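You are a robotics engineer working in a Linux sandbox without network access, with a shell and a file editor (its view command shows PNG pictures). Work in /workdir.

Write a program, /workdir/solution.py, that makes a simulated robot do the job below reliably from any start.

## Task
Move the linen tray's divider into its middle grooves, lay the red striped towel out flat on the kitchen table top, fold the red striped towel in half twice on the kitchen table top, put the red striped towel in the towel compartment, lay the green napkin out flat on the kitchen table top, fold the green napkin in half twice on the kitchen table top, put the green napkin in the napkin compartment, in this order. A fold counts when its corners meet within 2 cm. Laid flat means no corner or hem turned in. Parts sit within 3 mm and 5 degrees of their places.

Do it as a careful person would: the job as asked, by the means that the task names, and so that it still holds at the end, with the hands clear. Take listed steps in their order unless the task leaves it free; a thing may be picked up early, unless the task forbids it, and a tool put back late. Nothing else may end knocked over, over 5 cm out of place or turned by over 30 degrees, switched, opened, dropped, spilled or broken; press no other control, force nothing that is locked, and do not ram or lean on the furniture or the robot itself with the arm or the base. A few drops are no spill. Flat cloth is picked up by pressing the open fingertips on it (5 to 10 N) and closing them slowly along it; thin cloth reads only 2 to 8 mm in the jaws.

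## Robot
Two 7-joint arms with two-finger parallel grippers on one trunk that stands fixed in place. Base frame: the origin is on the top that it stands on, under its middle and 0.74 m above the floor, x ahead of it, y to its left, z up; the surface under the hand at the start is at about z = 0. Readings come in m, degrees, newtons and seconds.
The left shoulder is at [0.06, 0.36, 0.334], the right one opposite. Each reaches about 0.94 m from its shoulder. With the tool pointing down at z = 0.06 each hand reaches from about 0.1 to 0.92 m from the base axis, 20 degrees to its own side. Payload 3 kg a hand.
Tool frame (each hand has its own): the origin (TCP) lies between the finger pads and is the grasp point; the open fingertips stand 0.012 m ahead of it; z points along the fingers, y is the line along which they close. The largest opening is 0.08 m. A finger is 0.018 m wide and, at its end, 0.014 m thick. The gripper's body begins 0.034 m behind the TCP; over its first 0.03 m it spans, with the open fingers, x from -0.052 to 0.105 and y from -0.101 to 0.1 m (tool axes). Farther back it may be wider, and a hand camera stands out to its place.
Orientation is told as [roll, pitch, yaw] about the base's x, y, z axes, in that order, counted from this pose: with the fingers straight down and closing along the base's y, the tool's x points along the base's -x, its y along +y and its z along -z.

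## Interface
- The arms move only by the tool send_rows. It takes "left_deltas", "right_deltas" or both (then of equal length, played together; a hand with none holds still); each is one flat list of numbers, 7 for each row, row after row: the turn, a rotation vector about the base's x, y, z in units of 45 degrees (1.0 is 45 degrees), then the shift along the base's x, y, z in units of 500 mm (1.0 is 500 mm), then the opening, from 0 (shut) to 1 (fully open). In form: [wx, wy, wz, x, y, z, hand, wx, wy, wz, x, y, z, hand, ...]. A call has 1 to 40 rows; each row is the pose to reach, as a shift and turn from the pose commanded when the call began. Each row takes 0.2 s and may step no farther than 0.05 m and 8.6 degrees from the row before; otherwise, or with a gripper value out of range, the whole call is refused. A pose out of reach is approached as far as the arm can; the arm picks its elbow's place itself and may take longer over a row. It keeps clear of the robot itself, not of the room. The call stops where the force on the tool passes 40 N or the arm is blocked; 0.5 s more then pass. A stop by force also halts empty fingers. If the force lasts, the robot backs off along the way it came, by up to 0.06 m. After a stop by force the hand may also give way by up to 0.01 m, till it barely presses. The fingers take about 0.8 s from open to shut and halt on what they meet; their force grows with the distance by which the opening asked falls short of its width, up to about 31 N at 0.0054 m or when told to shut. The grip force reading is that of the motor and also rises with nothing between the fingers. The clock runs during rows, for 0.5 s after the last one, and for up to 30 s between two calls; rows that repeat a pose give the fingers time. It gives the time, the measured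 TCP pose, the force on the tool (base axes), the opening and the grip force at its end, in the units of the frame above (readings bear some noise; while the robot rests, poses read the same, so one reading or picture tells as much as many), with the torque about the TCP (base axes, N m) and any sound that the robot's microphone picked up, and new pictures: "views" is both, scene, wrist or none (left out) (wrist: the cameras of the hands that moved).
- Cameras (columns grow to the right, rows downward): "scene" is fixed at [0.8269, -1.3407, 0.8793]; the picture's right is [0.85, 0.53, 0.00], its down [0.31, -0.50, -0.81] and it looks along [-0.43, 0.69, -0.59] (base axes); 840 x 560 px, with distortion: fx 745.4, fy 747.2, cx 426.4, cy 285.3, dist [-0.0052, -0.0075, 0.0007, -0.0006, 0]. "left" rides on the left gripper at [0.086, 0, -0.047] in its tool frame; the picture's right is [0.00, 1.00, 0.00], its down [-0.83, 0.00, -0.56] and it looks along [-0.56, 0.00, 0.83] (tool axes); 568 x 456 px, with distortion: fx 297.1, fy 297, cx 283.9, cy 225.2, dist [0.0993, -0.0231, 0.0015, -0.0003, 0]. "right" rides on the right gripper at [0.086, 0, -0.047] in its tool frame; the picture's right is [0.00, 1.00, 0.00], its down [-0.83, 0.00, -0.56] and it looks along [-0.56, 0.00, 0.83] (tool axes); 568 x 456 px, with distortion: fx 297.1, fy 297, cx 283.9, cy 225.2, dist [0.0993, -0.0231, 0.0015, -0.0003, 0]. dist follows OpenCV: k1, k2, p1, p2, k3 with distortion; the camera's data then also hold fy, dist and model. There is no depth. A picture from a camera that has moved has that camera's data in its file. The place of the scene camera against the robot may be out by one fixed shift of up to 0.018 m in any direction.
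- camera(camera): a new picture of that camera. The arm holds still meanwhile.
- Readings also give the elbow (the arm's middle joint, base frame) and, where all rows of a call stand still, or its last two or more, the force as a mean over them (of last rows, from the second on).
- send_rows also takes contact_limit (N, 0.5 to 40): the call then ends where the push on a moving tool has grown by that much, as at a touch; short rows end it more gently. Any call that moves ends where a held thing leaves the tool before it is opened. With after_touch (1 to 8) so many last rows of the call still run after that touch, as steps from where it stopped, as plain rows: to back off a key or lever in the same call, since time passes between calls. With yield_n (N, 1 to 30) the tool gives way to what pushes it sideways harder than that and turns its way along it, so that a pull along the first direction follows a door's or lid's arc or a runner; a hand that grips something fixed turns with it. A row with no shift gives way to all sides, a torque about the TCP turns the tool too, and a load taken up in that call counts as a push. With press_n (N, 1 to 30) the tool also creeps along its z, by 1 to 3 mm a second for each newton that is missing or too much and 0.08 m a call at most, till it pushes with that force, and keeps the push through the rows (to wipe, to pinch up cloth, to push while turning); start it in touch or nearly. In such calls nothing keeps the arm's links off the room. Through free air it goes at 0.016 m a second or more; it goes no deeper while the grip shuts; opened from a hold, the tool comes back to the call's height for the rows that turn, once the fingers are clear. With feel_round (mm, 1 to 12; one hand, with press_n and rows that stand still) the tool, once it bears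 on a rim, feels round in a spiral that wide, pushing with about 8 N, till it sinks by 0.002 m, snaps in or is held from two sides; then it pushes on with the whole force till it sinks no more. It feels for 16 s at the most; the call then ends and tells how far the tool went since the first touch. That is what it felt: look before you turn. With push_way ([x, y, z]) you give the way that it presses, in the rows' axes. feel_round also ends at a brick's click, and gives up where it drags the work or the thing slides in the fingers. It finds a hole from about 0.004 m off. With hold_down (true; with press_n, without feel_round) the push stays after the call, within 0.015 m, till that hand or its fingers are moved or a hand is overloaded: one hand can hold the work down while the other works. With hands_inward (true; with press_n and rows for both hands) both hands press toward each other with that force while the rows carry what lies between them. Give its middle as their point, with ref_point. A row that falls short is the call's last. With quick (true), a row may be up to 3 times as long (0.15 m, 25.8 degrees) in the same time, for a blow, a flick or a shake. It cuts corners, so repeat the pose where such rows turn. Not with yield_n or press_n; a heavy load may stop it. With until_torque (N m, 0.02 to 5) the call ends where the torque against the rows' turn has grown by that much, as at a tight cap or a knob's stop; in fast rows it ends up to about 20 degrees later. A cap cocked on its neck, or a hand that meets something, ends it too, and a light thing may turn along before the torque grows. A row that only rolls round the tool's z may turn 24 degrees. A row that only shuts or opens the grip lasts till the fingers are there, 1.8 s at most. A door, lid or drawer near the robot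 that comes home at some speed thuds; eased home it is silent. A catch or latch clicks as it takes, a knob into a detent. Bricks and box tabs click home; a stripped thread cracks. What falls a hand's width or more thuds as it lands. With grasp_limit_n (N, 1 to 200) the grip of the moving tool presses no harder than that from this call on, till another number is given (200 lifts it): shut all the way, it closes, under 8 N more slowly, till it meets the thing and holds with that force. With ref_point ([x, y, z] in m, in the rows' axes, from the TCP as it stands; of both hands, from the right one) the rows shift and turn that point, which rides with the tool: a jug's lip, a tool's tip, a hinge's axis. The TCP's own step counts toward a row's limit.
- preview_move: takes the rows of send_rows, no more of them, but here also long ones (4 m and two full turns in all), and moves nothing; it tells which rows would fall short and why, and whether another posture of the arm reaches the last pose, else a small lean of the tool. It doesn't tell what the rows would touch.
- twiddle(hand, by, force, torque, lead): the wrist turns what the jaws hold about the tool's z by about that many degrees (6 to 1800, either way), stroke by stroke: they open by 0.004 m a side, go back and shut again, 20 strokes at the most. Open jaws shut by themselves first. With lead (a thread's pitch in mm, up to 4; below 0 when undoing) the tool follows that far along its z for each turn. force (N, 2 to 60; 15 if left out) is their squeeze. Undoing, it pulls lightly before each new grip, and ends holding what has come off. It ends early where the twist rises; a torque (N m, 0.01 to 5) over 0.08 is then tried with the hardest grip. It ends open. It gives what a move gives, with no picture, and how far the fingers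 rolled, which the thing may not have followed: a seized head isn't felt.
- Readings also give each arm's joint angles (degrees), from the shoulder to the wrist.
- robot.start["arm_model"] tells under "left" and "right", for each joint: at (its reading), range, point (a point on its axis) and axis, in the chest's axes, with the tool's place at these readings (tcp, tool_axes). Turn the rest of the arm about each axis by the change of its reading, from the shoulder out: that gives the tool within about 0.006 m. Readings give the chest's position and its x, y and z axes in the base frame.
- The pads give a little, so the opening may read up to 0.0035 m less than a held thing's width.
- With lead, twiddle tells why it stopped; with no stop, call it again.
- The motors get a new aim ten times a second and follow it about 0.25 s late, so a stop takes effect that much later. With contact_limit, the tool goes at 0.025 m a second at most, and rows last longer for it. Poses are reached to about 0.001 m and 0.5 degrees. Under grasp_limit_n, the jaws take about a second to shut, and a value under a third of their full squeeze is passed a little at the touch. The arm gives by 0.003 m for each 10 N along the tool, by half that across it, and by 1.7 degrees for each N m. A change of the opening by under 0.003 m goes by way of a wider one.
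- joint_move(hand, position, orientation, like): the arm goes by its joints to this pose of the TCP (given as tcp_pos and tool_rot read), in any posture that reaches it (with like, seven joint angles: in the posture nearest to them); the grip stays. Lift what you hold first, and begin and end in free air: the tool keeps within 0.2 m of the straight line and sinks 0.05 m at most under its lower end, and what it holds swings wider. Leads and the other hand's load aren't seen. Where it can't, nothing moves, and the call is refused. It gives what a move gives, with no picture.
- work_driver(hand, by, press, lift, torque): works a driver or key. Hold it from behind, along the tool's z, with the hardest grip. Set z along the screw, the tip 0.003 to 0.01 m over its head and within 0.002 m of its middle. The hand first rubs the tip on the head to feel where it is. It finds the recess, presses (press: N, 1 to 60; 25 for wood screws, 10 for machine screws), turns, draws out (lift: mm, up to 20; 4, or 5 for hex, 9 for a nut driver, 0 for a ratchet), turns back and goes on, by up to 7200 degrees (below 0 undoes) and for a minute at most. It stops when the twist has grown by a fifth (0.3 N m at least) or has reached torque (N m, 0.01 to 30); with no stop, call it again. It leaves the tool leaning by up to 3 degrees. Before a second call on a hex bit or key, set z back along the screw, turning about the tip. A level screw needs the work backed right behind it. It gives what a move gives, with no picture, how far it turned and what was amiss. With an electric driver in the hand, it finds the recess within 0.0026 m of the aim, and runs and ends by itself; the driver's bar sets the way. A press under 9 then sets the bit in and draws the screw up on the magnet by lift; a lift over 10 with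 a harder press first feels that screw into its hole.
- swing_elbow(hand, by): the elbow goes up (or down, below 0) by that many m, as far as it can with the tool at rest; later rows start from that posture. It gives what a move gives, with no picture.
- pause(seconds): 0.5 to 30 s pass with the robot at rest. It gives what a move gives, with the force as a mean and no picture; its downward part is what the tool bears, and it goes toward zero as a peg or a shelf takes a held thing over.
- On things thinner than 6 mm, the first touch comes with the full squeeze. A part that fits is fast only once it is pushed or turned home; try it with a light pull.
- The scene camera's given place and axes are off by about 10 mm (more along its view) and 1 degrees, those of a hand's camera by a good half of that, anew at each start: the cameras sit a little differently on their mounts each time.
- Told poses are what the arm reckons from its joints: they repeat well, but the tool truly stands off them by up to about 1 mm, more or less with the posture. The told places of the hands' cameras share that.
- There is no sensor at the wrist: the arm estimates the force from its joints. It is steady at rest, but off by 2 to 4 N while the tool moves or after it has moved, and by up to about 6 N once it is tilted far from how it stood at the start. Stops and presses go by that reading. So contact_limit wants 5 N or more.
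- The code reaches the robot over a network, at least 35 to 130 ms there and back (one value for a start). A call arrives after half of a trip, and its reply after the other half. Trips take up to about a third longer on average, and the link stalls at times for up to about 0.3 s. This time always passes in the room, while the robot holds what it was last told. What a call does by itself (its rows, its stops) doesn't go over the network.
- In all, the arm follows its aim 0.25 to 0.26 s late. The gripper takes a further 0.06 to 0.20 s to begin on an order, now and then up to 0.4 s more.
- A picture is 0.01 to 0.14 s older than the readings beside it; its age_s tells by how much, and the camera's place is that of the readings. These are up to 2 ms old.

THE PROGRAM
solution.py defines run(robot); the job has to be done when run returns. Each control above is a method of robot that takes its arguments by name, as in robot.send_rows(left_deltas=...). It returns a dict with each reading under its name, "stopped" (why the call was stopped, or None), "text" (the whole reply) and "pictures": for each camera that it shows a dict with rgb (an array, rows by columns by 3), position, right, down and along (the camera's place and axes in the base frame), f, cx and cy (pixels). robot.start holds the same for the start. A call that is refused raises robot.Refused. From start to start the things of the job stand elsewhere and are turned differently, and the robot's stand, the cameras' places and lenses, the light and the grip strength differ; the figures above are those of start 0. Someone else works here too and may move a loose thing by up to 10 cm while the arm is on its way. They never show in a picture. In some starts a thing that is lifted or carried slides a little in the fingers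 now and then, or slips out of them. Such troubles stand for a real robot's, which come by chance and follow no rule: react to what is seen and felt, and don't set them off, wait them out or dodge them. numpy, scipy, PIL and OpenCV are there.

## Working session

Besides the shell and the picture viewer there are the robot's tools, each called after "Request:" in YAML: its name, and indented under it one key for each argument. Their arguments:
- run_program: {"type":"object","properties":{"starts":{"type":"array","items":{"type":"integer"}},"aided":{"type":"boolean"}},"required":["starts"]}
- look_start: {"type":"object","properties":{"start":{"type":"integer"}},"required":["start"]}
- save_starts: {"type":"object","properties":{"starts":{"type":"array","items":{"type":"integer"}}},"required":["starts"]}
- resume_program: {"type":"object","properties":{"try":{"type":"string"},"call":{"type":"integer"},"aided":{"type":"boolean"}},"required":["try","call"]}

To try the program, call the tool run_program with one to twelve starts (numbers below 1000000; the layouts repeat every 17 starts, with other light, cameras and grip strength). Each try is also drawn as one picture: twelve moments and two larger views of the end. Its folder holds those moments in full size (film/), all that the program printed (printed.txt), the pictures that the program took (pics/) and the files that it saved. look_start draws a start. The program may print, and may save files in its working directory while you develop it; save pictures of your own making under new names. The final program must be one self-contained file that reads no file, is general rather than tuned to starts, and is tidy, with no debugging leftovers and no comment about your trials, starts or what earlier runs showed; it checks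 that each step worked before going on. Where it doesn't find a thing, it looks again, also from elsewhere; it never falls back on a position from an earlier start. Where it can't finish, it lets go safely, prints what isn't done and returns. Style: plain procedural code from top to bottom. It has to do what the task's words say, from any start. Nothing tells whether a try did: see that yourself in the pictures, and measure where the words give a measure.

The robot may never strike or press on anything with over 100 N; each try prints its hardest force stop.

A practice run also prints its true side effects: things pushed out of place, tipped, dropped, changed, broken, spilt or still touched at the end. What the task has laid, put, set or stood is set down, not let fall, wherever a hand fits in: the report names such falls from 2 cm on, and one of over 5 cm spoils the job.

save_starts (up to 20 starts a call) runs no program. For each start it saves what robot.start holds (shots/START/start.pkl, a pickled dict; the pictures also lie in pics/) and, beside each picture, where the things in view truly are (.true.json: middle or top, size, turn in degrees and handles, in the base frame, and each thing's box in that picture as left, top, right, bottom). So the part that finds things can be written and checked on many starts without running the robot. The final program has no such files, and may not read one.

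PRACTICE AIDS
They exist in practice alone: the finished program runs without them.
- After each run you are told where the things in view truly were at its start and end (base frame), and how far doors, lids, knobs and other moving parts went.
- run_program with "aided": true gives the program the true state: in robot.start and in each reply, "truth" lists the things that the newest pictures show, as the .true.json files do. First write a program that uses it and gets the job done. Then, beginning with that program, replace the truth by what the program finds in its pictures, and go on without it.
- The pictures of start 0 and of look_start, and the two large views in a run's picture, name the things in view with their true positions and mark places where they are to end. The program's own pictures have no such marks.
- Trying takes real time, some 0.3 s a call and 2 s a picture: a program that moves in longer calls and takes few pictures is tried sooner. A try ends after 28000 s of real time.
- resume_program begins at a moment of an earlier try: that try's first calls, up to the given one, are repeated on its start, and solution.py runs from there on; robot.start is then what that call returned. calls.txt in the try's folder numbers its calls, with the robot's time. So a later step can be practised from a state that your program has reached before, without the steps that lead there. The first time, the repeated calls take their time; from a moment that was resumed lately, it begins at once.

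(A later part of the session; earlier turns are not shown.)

View /workdir/tmp/m.jpg

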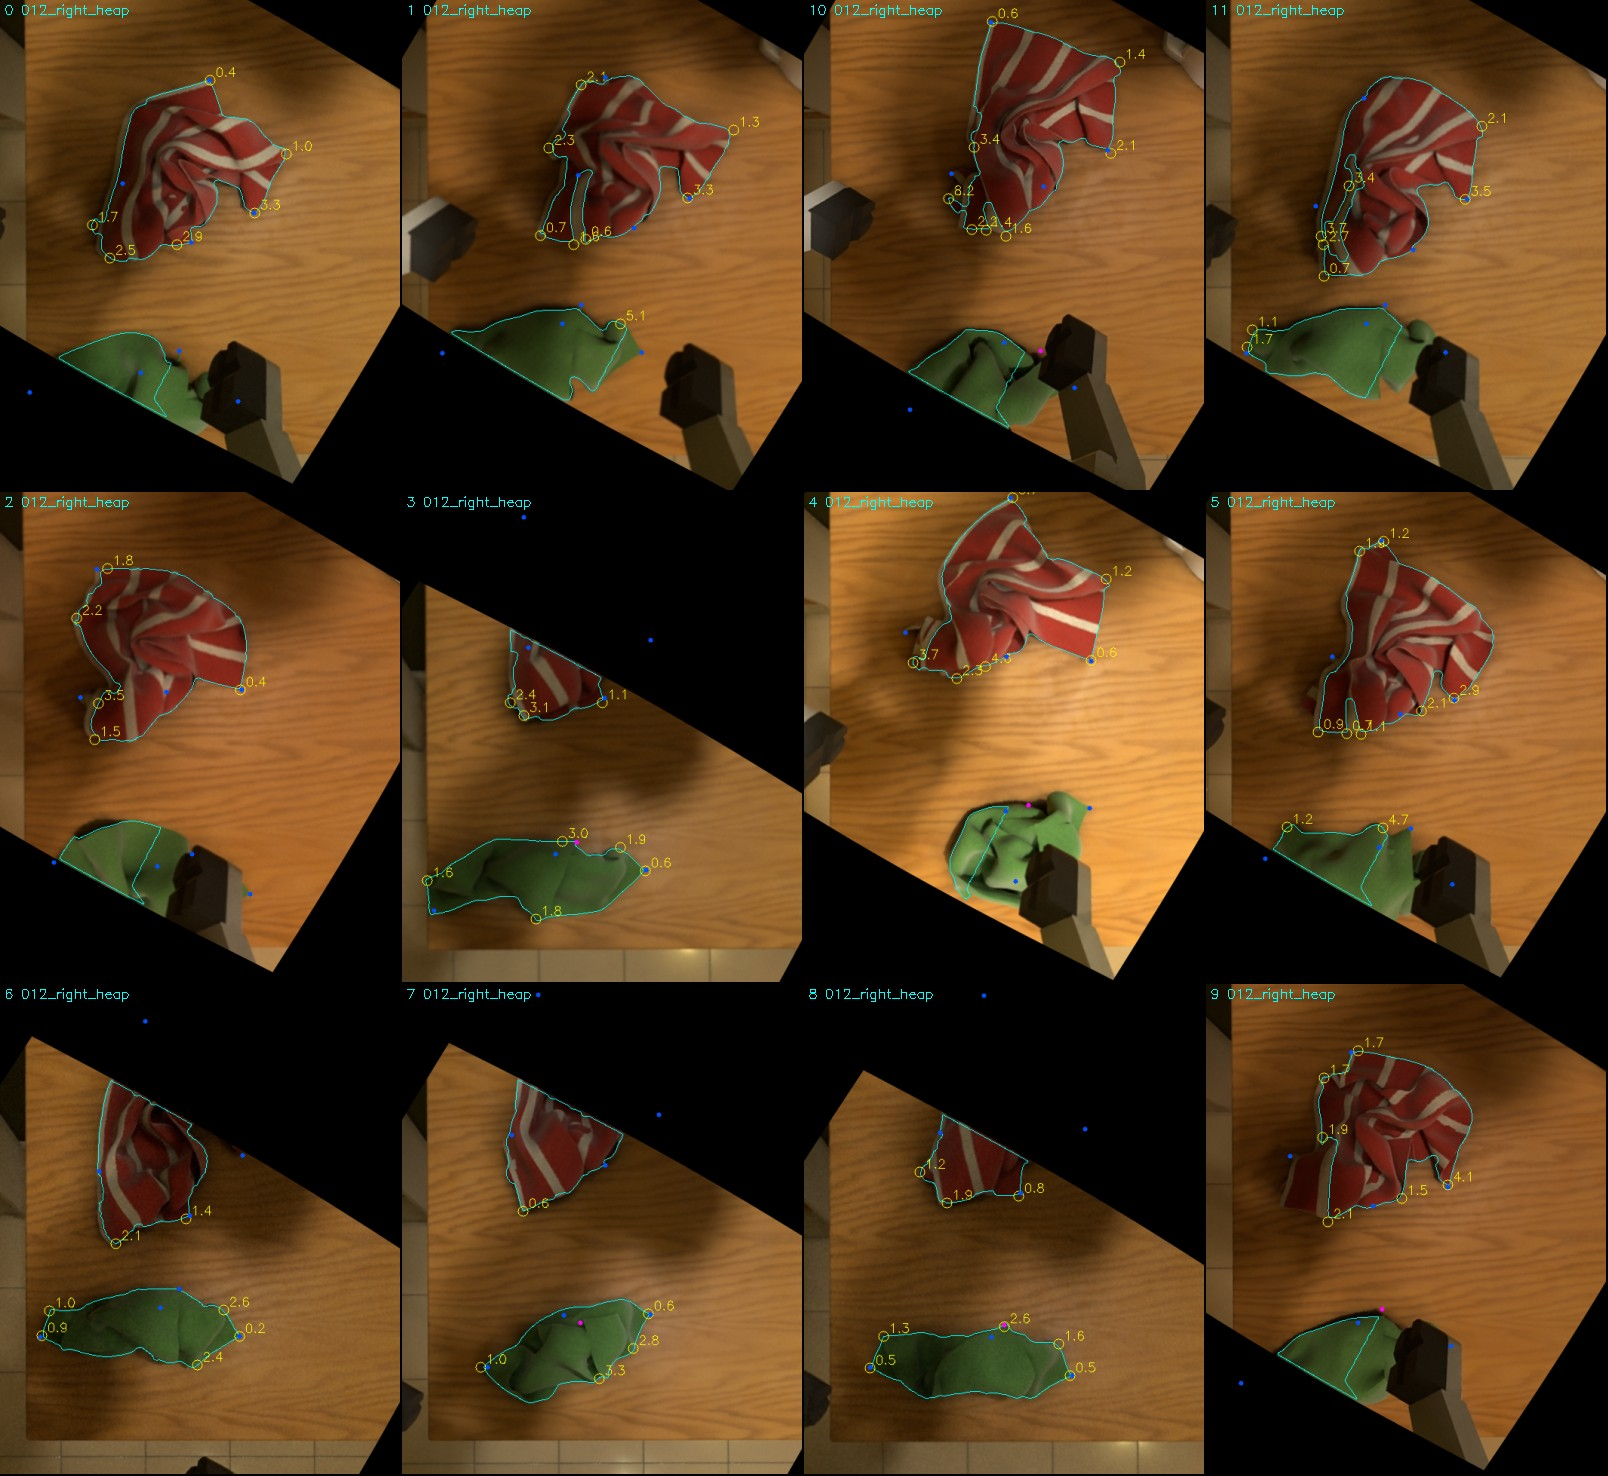

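```bash
cd /workdir; ls; ls src dev; cat src/a_motion.py
```

```text
__pycache__
dev
pics
runs
shots
solution.py
src
start0
tmp
dev:
base.py
cal_test.py
chroma.py
e1.py
e2.py
e3.py
e4.py
kin.py
lib.py
mont.py
o.py
off.py
see.py
t1.py

src:
a_motion.py
b_vision.py
z_dev.py
"""Set the linen tray's divider, then lay out, fold twice and put away the towel and the napkin.

Lengths are in metres and angles in degrees, in the robot's base frame.
"""
import cv2
import numpy as np
from scipy.optimize import least_squares
from scipy.spatial.transform import Rotation

HANDS = ('left', 'right')
OTHER = {'left': 'right', 'right': 'left'}
SIDE = {'left': 1, 'right': -1}
SHOULDER = {'left': np.array([0.06, 0.36]), 'right': np.array([0.06, -0.36])}
SHOULDER_Z = 0.334
FINGERS_DOWN = np.diag([-1.0, 1.0, -1.0])
CAMERA_IN_TOOL = np.array([0.086, 0.0, -0.047])
CAMERA_SLANT = 34
WIDE = 0.08
UP = np.array([0.0, 0.0, 1.0])

S = {}  # the robot, its latest readings and what has been measured in the room


class Trouble(Exception):
    """A step did not work."""


# ---------------------------------------------------------------- geometry

def unit(v):
    return np.asarray(v, float) / max(np.linalg.norm(v), 1e-9)


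def gap(a, b):
    return float(np.linalg.norm(np.asarray(a, float) - b))


def heading(v):
    return float(np.degrees(np.arctan2(v[1], v[0])))


def toward(degrees):
    return np.array([np.cos(np.radians(degrees)), np.sin(np.radians(degrees))])


def across(v):
    return np.array([-v[1], v[0]])


def wrap(angle, period=360):
    return (angle + period / 2) % period - period / 2


def at(xy, z):
    return np.array([xy[0], xy[1], z], float)


def leaning(direction, degrees):
    """The lean that swings the fingers from straight down toward a direction."""
    return -across(toward(direction)) * np.radians(degrees)


def tool_axes(yaw, lean):
    turn = Rotation.from_rotvec([lean[0], lean[1], 0]) * Rotation.from_euler('z', yaw, degrees=True)
    return turn.as_matrix() @ FINGERS_DOWN


def bearing(hand, p):
    return heading(np.asarray(p[:2]) - SHOULDER[hand])


def radius(hand, p):
    return gap(p[:2], SHOULDER[hand])


def lean_to_reach(hand, p):
    """The least lean that keeps the wrist neither too far from the shoulder nor too near."""
    r = radius(hand, p)
    for degrees in sorted(range(-45, 86), key=abs):
        c, s = toward(degrees)
        out, up = r - 0.21 * s - 0.088 * c, p[2] + 0.21 * c - 0.088 * s - SHOULDER_Z
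        if np.hypot(out, up) <= 0.685 and out >= np.interp(p[2], [0.03, 0.15], [0.195, 0.245]):
            break
    return leaning(bearing(hand, p), degrees)


def easy_yaw(hand, p, yaw, period=360):
    """The equivalent yaw nearest to the middle of the wrist's range."""
    middle = bearing(hand, p) - 45 * SIDE[hand]
    return middle + wrap(yaw - middle, period)


# ---------------------------------------------------------------- motion

def call(control, **arguments):
    try:
        reply = getattr(S['robot'], control)(**arguments)
    except S['robot'].Refused as refusal:
        raise Trouble(f'{control} was refused: {refusal}')
    S['now'].update({k: v for k, v in reply.items() if k != 'pictures'})
    dev_call(reply)
    return reply


def tcp(hand):
    return np.array(S['now'][hand + '_tcp_pos'], float)


def axes(hand):
    return Rotation.from_euler('xyz', S['now'][hand + '_tool_rot'], degrees=True).as_matrix() @ FINGERS_DOWN


def jaws(hand):
    return S['now'][hand + '_gripper_width']


def squeeze(hand):
    return S['now'][hand + '_grasp_force']


def holding(hand):
    return S['aim'][hand][2] == 0 and jaws(hand) > 0.0004


def read_aim(hand, near_yaw, opening):
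    """Take the measured orientation as the commanded one."""
    lean = Rotation.align_vectors([axes(hand)[:, 2]], [-UP])[0]
    yaw = heading((lean.inv().as_matrix() @ axes(hand) @ FINGERS_DOWN)[:, 0])
    S['aim'][hand] = (near_yaw + wrap(yaw - near_yaw), lean.as_rotvec()[:2], opening)


def way(p=None, yaw=None, opening=None, lean=None):
    """A waypoint. What is left out stays as it is; with a new place, the lean is that needed to reach it."""
    return p, yaw, lean, opening


def viewpoint(camera, yaw, slant):
    """The waypoint that puts a hand's camera at a place, looking so far up from straight down."""
    lean = leaning(yaw, slant - CAMERA_SLANT)
    return way(np.array(camera, float) - tool_axes(yaw, lean) @ CAMERA_IN_TOOL, yaw, WIDE, lean)


def here(hand, opening=None):
    yaw, lean, aimed = S['aim'][hand]
    return tcp(hand), yaw, lean, aimed if opening is None else opening


def between(a, b, share):
    return tuple(x + share * (y - x) for x, y in zip(a, b))


def turn_between(a, b):
    return np.degrees(Rotation.from_matrix(tool_axes(*a[1:3]) @ tool_axes(*b[1:3]).T).magnitude())


def plan(ways, step, ease):
    """Rows through the waypoints of one hand or both. With ease, they start and end gently over so many rows."""
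    nodes = {}
    for hand, points in ways.items():
        nodes[hand] = [here(hand)]
        for p, yaw, lean, opening in points:
            if p is not None:
                p = np.array(p, float)
                lean = lean_to_reach(hand, p) if lean is None else np.array(lean, float)
            nodes[hand].append(tuple(old if new is None else new for old, new in zip(nodes[hand][-1], (p, yaw, lean, opening))))
    legs = []
    for k in range(len(points)):
        rows = 1e-3
        for path in nodes.values():
            parts = [between(path[k], path[k + 1], share) for share in np.linspace(0, 1, 7)]
            turn = 6 * max(turn_between(a, b) for a, b in zip(parts, parts[1:]))
            rows = max(rows, gap(path[k][0], path[k + 1][0]) / step, turn / 8.0)
        legs.append(rows if ease else np.ceil(rows))
    ends = np.r_[0, np.cumsum(legs)]
    count = int(np.ceil(ends[-1] + ease))
    pace = np.minimum(np.minimum(np.arange(count), np.arange(count)[::-1]) + 0.5, max(ease, 0.5))
    places = np.interp(np.cumsum(pace) / pace.sum() * ends[-1], ends, np.arange(len(ends)))
    leg = np.minimum(places.astype(int), len(legs) - 1)
    return {hand: [between(path[k], path[k + 1], s - k) for k, s in zip(leg, places)] for hand, path in nodes.items()}


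def deltas(hand, rows):
    flat = []
    for p, yaw, lean, opening in rows:
        turn = Rotation.from_matrix(tool_axes(yaw, lean) @ axes(hand).T).as_rotvec(degrees=True)
        flat += [*(turn / 45), *((p - tcp(hand)) / 0.5), np.clip(opening / WIDE, 0, 1)]
    return [float(x) for x in flat]


def play(rows, **options):
    """Send rows; returns why they ended early, or None."""
    for first in range(0, len(next(iter(rows.values()))), 40):
        part = {hand: rows[hand][first:first + 40] for hand in rows}
        reply = call('send_rows', **{hand + '_deltas': deltas(hand, part[hand]) for hand in part}, **options)
        why = reply['stopped'] or ('out of reach' if 'out of reach' in reply['text'] else None)
        for hand in part:
            S['aim'][hand] = part[hand][-1][1:]
            if why:
                row = min(part[hand], key=lambda r: gap(r[0], tcp(hand)) + 0.1 * np.linalg.norm(tool_axes(*r[1:3]) - axes(hand)))
                read_aim(hand, row[1], row[3])
        if why:
            log('   !!', why[:110], [l for l in reply['text'].split('\n') if 'out of reach' in l], *[st(h) for h in rows])
            return why
    return None


def raise_elbow(hand, beyond=0):
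    if abs(S['now'][hand + '_joint angles'][2]) >= beyond:
        try:
            call('swing_elbow', hand=hand, by=0.3)
        except Trouble:
            pass
        log('elbow', st(hand))


def move(step=0.045, ease=0, **ways):
    """Take one hand or both through their waypoints, given as left=[...] and right=[...]."""
    rows = plan(ways, step, ease)
    why = play(rows)
    if why == 'out of reach':
        for hand in rows:
            raise_elbow(hand, 10)
        done = min(range(len(rows[hand])), key=lambda k: sum(gap(rows[h][k][0], tcp(h)) + 0.002 * turn_between(rows[h][k], here(h)) for h in rows))
        why = play(plan({h: rows[h][done:][::-3][::-1] for h in rows}, step, 0))
    if why and ('left the tool' in why or any(gap(rows[h][-1][0], tcp(h)) > 0.012 for h in rows)):
        raise Trouble(why)


def go(hand, *points, **options):
    move(**{hand: points}, **options)


def grip(hands, opening):
    return play({hand: [here(hand, opening)] for hand in hands})


def rest(seconds):
    call('pause', seconds=seconds)
```

```bash
cd /workdir; cat src/b_vision.py; cat src/z_dev.py; cat dev/o.py
```

```text
# ---------------------------------------------------------------- cameras

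MM = 0.001


def remount(pic, fix):
    """The picture with its camera's place corrected by a turn and a shift in the camera's own axes."""
    return {**pic, 'axes': Rotation.from_rotvec(fix[:3]).as_matrix() @ pic['axes'],
            'position': pic['position'] + fix[3:] @ pic['axes']}


def picture(hand, tag=''):
    raw = call('camera', camera=hand)['pictures'][hand]
    pic = {'rgb': np.ascontiguousarray(raw['rgb']), 'hand': hand, 'opening': jaws(hand),
           'position': np.array(raw['position'], float),
           'axes': np.array([raw['right'], raw['down'], raw['along']], float),
           'lens': np.array([[raw['f'], 0, raw['cx']], [0, raw.get('fy', raw['f']), raw['cy']], [0, 0, 1]], float),
           'dist': np.array(raw.get('dist', np.zeros(5)), float)}
    pic = remount(pic, S['mount'][hand])
    dev_save(pic, tag)
    return pic


def pixels(pic, points):
    q = (np.asarray(points, float) - pic['position']) @ pic['axes'].T
    depth = np.maximum(q[..., 2], 1e-3)
    x, y = q[..., 0] / depth, q[..., 1] / depth
    k1, k2, p1, p2, k3 = pic['dist']
    r2 = x * x + y * y
    swell = 1 + r2 * (k1 + r2 * (k2 + r2 * k3))
    u = pic['lens'][0, 0] * (x * swell + 2 * p1 * x * y + p2 * (r2 + 2 * x * x)) + pic['lens'][0, 2]
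    v = pic['lens'][1, 1] * (y * swell + p1 * (r2 + 2 * y * y) + 2 * p2 * x * y) + pic['lens'][1, 2]
    return np.where((r2 < 2.2)[..., None], np.stack([u, v], -1), -99.0)


def on_table(pic, uv):
    flat = cv2.undistortPoints(np.asarray(uv, float).reshape(-1, 1, 2), pic['lens'], pic['dist']).reshape(-1, 2)
    rays = np.c_[flat, np.ones(len(flat))] @ pic['axes']
    return (pic['position'] - rays * (pic['position'][2] / rays[:, 2:]))[:, :2]


def clear_of_fingers(pic):
    """The pixels that the hand's own fingers do not cover."""
    clear = np.ones(pic['rgb'].shape[:2], np.uint8)
    clear[:2] = clear[-2:] = clear[:, :2] = clear[:, -2:] = 0
    middle, inner = pic['lens'][0, 2], 2800 * pic['opening'] / 2
    for side in (-1, 1):
        shape = [(inner - 28, 312), (inner + 85, 312), (inner + 100, 370), (inner + 200, 420), (inner + 200, 460),
                 (inner + 20, 460), (inner - 20, 440)]
        cv2.fillPoly(clear, [np.array([(middle + side * u, v) for u, v in shape], np.int32)], 0)
    return clear


def redraw(pic, points):
    """The colours that the picture shows at a grid of points, and which of them it shows."""
    uv = pixels(pic, points).astype(np.float32)
    rgb = cv2.remap(pic['rgb'], uv, None, cv2.INTER_LINEAR).astype(np.float32)
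    return rgb, cv2.remap(clear_of_fingers(pic), uv, None, cv2.INTER_NEAREST) > 0


def grid(box, z):
    """Points a millimetre apart in a level box (x from, x to, y from, y to): rows along x, columns along y."""
    x, y = np.meshgrid(np.arange(box[0], box[1], MM), np.arange(box[2], box[3], MM), indexing='ij')
    return np.stack([x, y, np.full_like(x, z)], -1)


def blur(image, sigma):
    return cv2.GaussianBlur(image.astype(np.float32), (0, 0), sigma)


def morph(mask, operation, size):
    disc = cv2.getStructuringElement(cv2.MORPH_ELLIPSE, (2 * size + 1, 2 * size + 1))
    return cv2.morphologyEx(mask.astype(np.uint8), operation, disc) > 0


def colours(rgb, sigma=0.9):
    """Hue in degrees, saturation and brightness."""
    rgb = blur(rgb, sigma)
    r, g, b = rgb[..., 0], rgb[..., 1], rgb[..., 2]
    bright = np.maximum(np.maximum(r, g), b)
    hue = np.degrees(np.arctan2(np.sqrt(3) * (g - b), 2 * r - g - b))
    return hue, (bright - np.minimum(np.minimum(r, g), b)) / (bright + 1), bright


def wooden(pic, rgb):
    hue, saturation, bright = colours(rgb, 1.5)
    wood_hue, wood_saturation = S['wood'][pic['hand']]
    return (np.abs(hue - wood_hue + 1) < 5.5) & (saturation > wood_saturation - 0.17) & (bright > 25)


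def learn_wood(pic, box):
    rgb, seen = redraw(pic, grid(box, 0))
    hue, saturation, _ = colours(rgb, 1.5)
    S['wood'][pic['hand']] = float(np.median(hue[seen])), float(np.median(saturation[seen]))


def grain(pic, box):
    rgb, seen = redraw(pic, grid(box, 0))
    light = np.log(rgb[..., 0] + rgb[..., 1] + 8)
    bare = morph(morph(wooden(pic, rgb), cv2.MORPH_CLOSE, 2) & seen, cv2.MORPH_ERODE, 5)
    return np.clip(blur(light, 1) - blur(light, 4), -0.06, 0.06), bare


def grain_matches(one, two, box, reach):
    """Where patches of the table's grain lie in two views, and how firmly each is fixed in each direction."""
    (first, bare_first), (second, bare_second) = one, two
    half, rim = 24, 24 + reach
    matches = []
    for i in range(rim, first.shape[0] - rim, 20):
        for j in range(rim, first.shape[1] - rim, 20):
            patch = np.s_[i - half:i + half + 1, j - half:j + half + 1]
            if not (bare_first[patch].all() and bare_second[patch].all()):
                continue
            fit = cv2.matchTemplate(second[i - rim:i + rim + 1, j - rim:j + rim + 1], first[patch], cv2.TM_CCOEFF_NORMED)
            a, b = np.unravel_index(np.argmax(fit), fit.shape)
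            if fit[a, b] < 0.6 or not (0 < a < 2 * reach and 0 < b < 2 * reach):
                continue
            n = fit[a - 1:a + 2, b - 1:b + 2]
            skew = (n[0, 0] + n[2, 2] - n[0, 2] - n[2, 0]) / 4
            peak = -np.array([[n[0, 1] + n[2, 1] - 2 * n[1, 1], skew], [skew, n[1, 0] + n[1, 2] - 2 * n[1, 1]]])
            firmness, directions = np.linalg.eigh(peak)
            if firmness[0] > 1e-3:
                shift = np.clip(np.linalg.solve(peak, [(n[2, 1] - n[0, 1]) / 2, (n[1, 2] - n[1, 0]) / 2]), -1, 1)
                p = np.array([box[0] + i * MM, box[2] + j * MM])
                matches.append((at(p, 0), at(p + (shift + [a - reach, b - reach]) * MM, 0),
                                (directions * np.sqrt(firmness / firmness[1])).T))
    return matches


def mount_error(pics, box):
    """The correction of a hand camera's place that makes its views of the table's grain agree."""
    fix = np.zeros(6)
    for reach in (20, 5):
        fixed = [remount(pic, fix) for pic in pics]
        grains = [grain(pic, box) for pic in fixed]
        pairs = []
        for a in range(len(pics)):
            for b in range(a):
                matches = grain_matches(grains[a], grains[b], box, reach)
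                if matches:
                    p, q, weight = map(np.array, zip(*matches))
                    pairs.append((pics[a], pixels(fixed[a], p), pics[b], pixels(fixed[b], q), weight))
        for scale in (4.0, 1.0, 0.4):
            fix = least_squares(disagreement, fix, args=(pairs,), loss='cauchy', f_scale=scale, x_scale=0.005).x
    log('mount', np.degrees(fix[:3]), fix[3:], [len(p[1]) for p in pairs], np.median(np.abs(disagreement(fix, pairs))))
    return fix


def disagreement(fix, pairs):
    gaps = [np.einsum('nij,nj->ni', weight, on_table(remount(one, fix), u) - on_table(remount(two, fix), v)).ravel()
            for one, u, two, v, weight in pairs]
    return np.concatenate(gaps + [0.04 * fix]) / MM


# ---------------------------------------------------------------- seeing cloth

def dyed(pic, cloth, hue, saturation, bright):
    """Where the cloth's own colour shows."""
    wood_hue = S['wood'][pic['hand']][0]
    vivid = saturation * bright > 5
    if cloth == 'towel':
        return vivid & (hue < wood_hue - 12) & (hue > -35) & (saturation > 0.2)
    return vivid & (hue > wood_hue + 24) & (hue < 165) & (saturation > 0.12)


def over_table(p, margin=0.0):
    table = S['table']
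    return (p[..., 0] < table['front'] - margin) & (p[..., 1] < table['left'] - margin) & (p[..., 1] > table['right'] + margin)


def see_cloth(pic, cloth, box, z=0.002):
    """The outline of the cloth as it lies in the box, or None."""
    points = grid(box, z)
    rgb, seen = redraw(pic, points)
    hue, saturation, bright = colours(rgb)
    colour = morph(seen & dyed(pic, cloth, hue, saturation, bright), cv2.MORPH_OPEN, 1)
    mask = colour
    if cloth == 'towel':
        stripes = seen & over_table(points, 0.003) & ~over_tray(points, 0.004) & morph(colour, cv2.MORPH_DILATE, 15)
        stripes &= (saturation < S['wood'][pic['hand']][1] - 0.2) & (bright > 45)
        mask = colour | morph(stripes, cv2.MORPH_OPEN, 1)
    mask = morph(mask, cv2.MORPH_CLOSE, 4)
    contours = cv2.findContours(mask.astype(np.uint8), cv2.RETR_EXTERNAL, cv2.CHAIN_APPROX_NONE)[0]
    contour = max(contours, key=cv2.contourArea, default=None)
    if contour is None or cv2.contourArea(contour) < 400:
        return None
    mask = cv2.drawContours(np.zeros(mask.shape, np.uint8), [contour], -1, 1, -1) > 0
    cells = contour[:, 0, ::-1]
    unseen = morph(np.pad(~seen, 1, constant_values=True), cv2.MORPH_DILATE, 5)[1:-1, 1:-1]
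    shape = {'box': box, 'mask': mask, 'colour': colour, 'area': mask.sum() * MM * MM, 'middle': points[mask].mean(0)[:2],
             'cut': unseen[cells[:, 0], cells[:, 1]].any(), 'unseen': unseen, 'outline': evenly(cells * MM + [box[0], box[2]])}
    shape['corners'] = corners_of(shape)
    return shape


def evenly(loop):
    """A closed line, counterclockwise, with its points a millimetre apart."""
    if np.sum(loop[:, 0] * np.roll(loop[:, 1], -1) - loop[:, 1] * np.roll(loop[:, 0], -1)) < 0:
        loop = loop[::-1]
    loop = (np.roll(loop, 1, 0) + loop + np.roll(loop, -1, 0)) / 3
    loop = np.r_[loop, loop[:1]]
    run = np.r_[0, np.cumsum(np.linalg.norm(np.diff(loop, axis=0), axis=1))]
    marks = np.arange(0, run[-1], MM)
    return np.c_[np.interp(marks, run, loop[:, 0]), np.interp(marks, run, loop[:, 1])]


def lookup(shape, layer, p):
    cell = np.round((np.asarray(p) - [shape['box'][0], shape['box'][2]]) / MM).astype(int)
    return layer[np.clip(cell[..., 0], 0, layer.shape[0] - 1), np.clip(cell[..., 1], 0, layer.shape[1] - 1)]


def line_through(points):
    """A point of the best line, its direction from the first point to the last, and the points' scatter about it."""
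    middle = points.mean(0)
    direction = np.linalg.svd(points - middle, full_matrices=False)[2][0]
    direction *= np.sign(direction @ (points[-1] - points[0])) or 1
    return middle, direction, float(np.std((points - middle) @ across(direction)))


def crossing(p, d, q, e):
    sine = across(e) @ d
    return p + d * (across(e) @ (q - p)) / sine if abs(sine) > 0.05 else (p + q) / 2


def corners_of(shape):
    """The outline's jutting corners: place, the directions of both edges, angle, and how far from clean each is."""
    line = shape['outline']
    count = len(line)
    back, ahead = np.roll(line, 22, 0) - line, np.roll(line, -22, 0) - line
    angle = np.degrees(np.arctan2(back[:, 1], back[:, 0]) - np.arctan2(ahead[:, 1], ahead[:, 0])) % 360
    corners = []
    for k in np.flatnonzero(angle < 135):
        if np.argmin(angle[np.arange(k - 15, k + 16) % count]) != 15 or lookup(shape, shape['unseen'], line[k]):
            continue
        p, d, rough_back = line_through(line[(k - np.arange(7, 40)) % count])
        q, e, rough_ahead = line_through(line[(k + np.arange(7, 40)) % count])
        point = crossing(p, d, q, e)
        blunt = np.linalg.norm(line - point, axis=1).min()
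        opening = (heading(d) - heading(e)) % 360
        corners.append({'at': point if blunt < 0.008 else line[k], 'index': k, 'back': d, 'ahead': e, 'angle': opening,
                        'flaw': abs(opening - 90) / 25 + blunt / 0.012 + (rough_back + rough_ahead) / 0.004})
    return corners


def rectangle_of(shape):
    """The four corners of the outline's rectangle (near right, far right, far left, near left) and how well it fits."""
    line = shape['outline']
    quad = cv2.boxPoints(cv2.minAreaRect((line / MM).astype(np.float32))).astype(float) * MM
    quad = quad[np.argsort([wrap(heading(p - quad.mean(0))) for p in quad])]
    sides = []
    for a, b in zip(quad, np.roll(quad, -1, 0)):
        along, inward = (line - a) @ unit(b - a), (line - a) @ across(unit(b - a))
        near = line[(inward < 0.03) & (along > 0.15 * gap(a, b)) & (along < 0.85 * gap(a, b))]
        sides.append(line_through(near)[:2] if len(near) > 10 else (a, unit(b - a)))
    quad = np.array([crossing(*sides[k - 1], *sides[k]) for k in range(4)])
    missing = [np.linalg.norm(line - p, axis=1).min() for p in quad]
    inside = [cv2.pointPolygonTest((quad / MM).astype(np.float32), tuple(p / MM), True) * MM for p in line[::4]]
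    return {'quad': quad, 'missing': np.array(missing), 'stray': float(np.abs(inside).max()),
            'depth': (gap(quad[0], quad[1]) + gap(quad[2], quad[3])) / 2,
            'length': (gap(quad[1], quad[2]) + gap(quad[3], quad[0])) / 2}


def stripe_directions(shape):
    """The direction in which the towel's stripes run at each place of its outline's box."""
    inner = morph(shape['mask'], cv2.MORPH_ERODE, 6)
    dx, dy = np.gradient(blur(shape['colour'], 2.0))
    return np.degrees(np.arctan2(blur(2 * dx * dy * inner, 12), blur((dx * dx - dy * dy) * inner, 12))) / 2 + 90


def hanging_tips(pic, cloth, top):
    """The low points of a cloth that hangs from top, lowest first: each as its tip and the middle just above it."""
    sideways = at(across(unit(top[:2] - pic['position'][:2])), 0)
    z, offset = np.meshgrid(np.arange(top[2] - 0.08, 0, -MM), np.arange(-0.17, 0.17, MM), indexing='ij')
    points = at(top, 0) + offset[..., None] * sideways + z[..., None] * UP
    rgb, seen = redraw(pic, points)
    mask = morph(seen & dyed(pic, cloth, *colours(rgb, 1.2)), cv2.MORPH_OPEN, 1)
    count, labels = cv2.connectedComponents(morph(mask, cv2.MORPH_DILATE, 10 if cloth == 'towel' else 4).astype(np.uint8))
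    sizes = np.bincount(labels[mask], minlength=count)
    if sizes.max() < 1200:
        return []
    mask &= labels == np.argmax(sizes)
    low = np.where(mask.any(0), mask.shape[0] - 1 - np.argmax(mask[::-1], 0), -1)
    tips = []
    for j in np.argsort(-low, kind='stable'):
        if low[j] > low.max() - 70 and low[j] == low[max(j - 14, 0):j + 15].max() and all(abs(j - k) > 14 for k, _, _ in tips):
            tip = points[low[j], j]
            near = mask & (np.linalg.norm(points - tip, axis=2) < 0.032)
            tips.append((j, tip, points[near].mean(0)))
    return [tip[1:] for tip in tips]


def meeting(eye, p, other_eye, q):
    """Where the sight lines to two points pass nearest to each other, and how near."""
    d, e = unit(p - eye), unit(q - other_eye)
    s, t = np.linalg.lstsq(np.c_[d, -e], other_eye - eye, rcond=None)[0]
    return (eye + s * d + other_eye + t * e) / 2, gap(eye + s * d, other_eye + t * e)


def over_tray(p, margin=0.0):
    tray = S['tray']
    d = p[..., :2] - tray['middle']
    return (np.abs(d @ tray['along']) < tray['length'] / 2 + margin) & (np.abs(d @ across(tray['along'])) < tray['width'] / 2 + margin)


import time, pickle, traceback
D = {'t0': time.time(), 'n': 0, 'calls': 0, 'truth': None, 'lane': 0}
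def log(*a):
    t = ' '.join(str(np.round(x, 4).tolist()) if isinstance(x, (np.ndarray, float, np.floating)) else str(x) for x in a)
    if D.get('quiet'): return
    with open('log.txt', 'a') as f: f.write(f"[{time.time()-D['t0']:.0f}s {S['now']['clock']:.1f} c{D['calls']}] {t}\n")
def st(h):
    L = S['now']
    return f"{h[0].upper()} {np.round(L[h+'_tcp_pos'],3).tolist()} {[int(x) for x in L[h+'_tool_rot']]} F{[int(x) for x in L[h+'_contact_force']]} w{L[h+'_gripper_width']} g{L[h+'_grasp_force']:.0f} q{[int(x) for x in L[h+'_joint angles']]}"
def dev_call(reply):
    D['calls'] += 1
    if reply.get('truth'): D['truth'] = reply['truth']
def dev_save(pic, tag):
    D['n'] += 1
    png = cv2.imencode('.png', pic['rgb'][:, :, ::-1])[1]
    keep = {k: v for k, v in S.items() if k not in ('robot', 'now')}
    pickle.dump({'pic': {**pic, 'rgb': None}, 'png': png, 'truth': D['truth'], 'S': keep, 'calls': D['calls'],
                 'now': {k: v for k, v in S['now'].items() if k not in ('arm_model', 'truth')}}, open(f"s{D['n']:03d}_{pic['hand']}_{tag}.pkl", 'wb'))
def truth(cloth):
    for t in D['truth'] or []:
        if cloth in t['name'] and 'own_corners' in t: return np.array(t['own_corners']), t['lies_open']
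    return np.zeros((4, 3)), None
import sys, pickle, glob, os, numpy as np, cv2
for _f in sorted(glob.glob('/workdir/src/[a-z]_*.py')): exec(compile(open(_f).read(), _f, 'exec'))
D['quiet'] = True
S.update(table=dict(front=0.598, left=0.526, right=-0.89), tray=dict(middle=np.array([0.353, -0.097]), along=np.array([1.0, 0]), length=0.424, width=0.276), wood={}, mount={})
def load(f):
    d = pickle.load(open(f, 'rb')); d['hand'] = h = f.split('/')[-1].split('_')[1]; s = f.split('/')[-2].split('start')[-1]
    d['pic']['rgb'] = np.ascontiguousarray(cv2.imdecode(d['png'], 1)[:, :, ::-1])
    if 'S' in d: S.update(d['S']); S['now'] = d['now']
    elif h != 'scene':
        raw = d['pic']; S['now'] = d['now'] = d['last']
        def conv(raw, L): return {'rgb': raw['rgb'], 'hand': h, 'opening': L[h + '_gripper_width'], 'position': raw['position'], 'axes': np.array([raw['right'], raw['down'], raw['along']]), 'lens': np.array([[raw['f'], 0, raw['cx']], [0, raw['fy'], raw['cy']], [0, 0, 1]]), 'dist': raw['dist']}
        d['pic'] = remount(conv(raw, d['now']), np.load(f'/workdir/tmp/fix_{s}_{h}.npy'))
        c = pickle.load(open(sorted(glob.glob(os.path.dirname(f) + f'/s*_{h}_cal.pkl'))[0], 'rb')); c['pic']['rgb'] = np.ascontiguousarray(cv2.imdecode(c['png'], 1)[:, :, ::-1])
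        learn_wood(conv(c['pic'], c['last']), (0.25, 0.55, 0.1, 0.45) if h == 'left' else (0.3, 0.55, -0.55, -0.3))
    D['truth'] = d['truth']
    return d
def sheet(ims, cols, labels=None, W=None, out='/workdir/tmp/m.jpg'):
    ims = [np.ascontiguousarray(np.clip(i, 0, 255).astype(np.uint8)) for i in ims]
    if W: ims = [cv2.resize(i, (W, int(i.shape[0] * W / i.shape[1])), interpolation=cv2.INTER_AREA if W < i.shape[1] else cv2.INTER_CUBIC) for i in ims]
    for i, l in zip(ims, labels or []): cv2.putText(i, l, (4, 14), 0, 0.45, (0, 255, 255), 1)
    H = max(i.shape[0] for i in ims); Wd = max(i.shape[1] for i in ims)
    ims = [np.pad(i, ((0, H - i.shape[0] + 2), (0, Wd - i.shape[1] + 2), (0, 0))) for i in ims]
    while len(ims) % cols: ims.append(ims[0] * 0)
    cv2.imwrite(out, np.vstack([np.hstack(ims[r:r + cols]) for r in range(0, len(ims), cols)])[:, :, ::-1], [cv2.IMWRITE_JPEG_QUALITY, 90])
def lab(f): return f.split('/')[-2].split('start')[-1] + ' ' + f.split('/')[-1][1:-4]
def px(p, box): return (int(round((p[1] - box[2]) / MM)), int(round((p[0] - box[0]) / MM)))
def drawn(d, box, seg=True):
    rgb = np.ascontiguousarray(redraw(d['pic'], grid(box, 0.002))[0].astype(np.uint8))
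    for cloth in ('towel', 'napkin'):
        sh = see_cloth(d['pic'], cloth, box) if seg else None
        if sh:
            cv2.polylines(rgb, [np.array([px(p, box) for p in sh['outline']])], True, (0, 255, 255), 1)
            for c in sh['corners']:
                cv2.circle(rgb, px(c['at'], box), 7, (255, 255, 0), 1); cv2.putText(rgb, f"{c['flaw']:.1f}", tuple(np.add(px(c['at'], box), (7, -5)).tolist()), 0, 0.55, (255, 255, 0), 1)
        for p in truth(cloth)[0]: cv2.circle(rgb, px(p, box), 3, (0, 80, 255) if p[2] < 0.02 else (255, 0, 255), -1)
    return rgb
BOXES = {'B': (0.17, 0.65, 0.0, 0.6), 'A': (0.0, 0.65, -0.93, -0.4), 'T': (0.1, 0.6, -0.28, 0.1)}
if __name__ == '__main__':
    mode, cols, Wd = sys.argv[1], int(sys.argv[2]), int(sys.argv[3]); fs = sys.argv[4:]
    sheet([load(f)['pic']['rgb'] if mode == 'raw' else drawn(load(f), BOXES[mode.upper()], mode.isupper()) for f in fs], cols, [lab(f) for f in fs], Wd)
```

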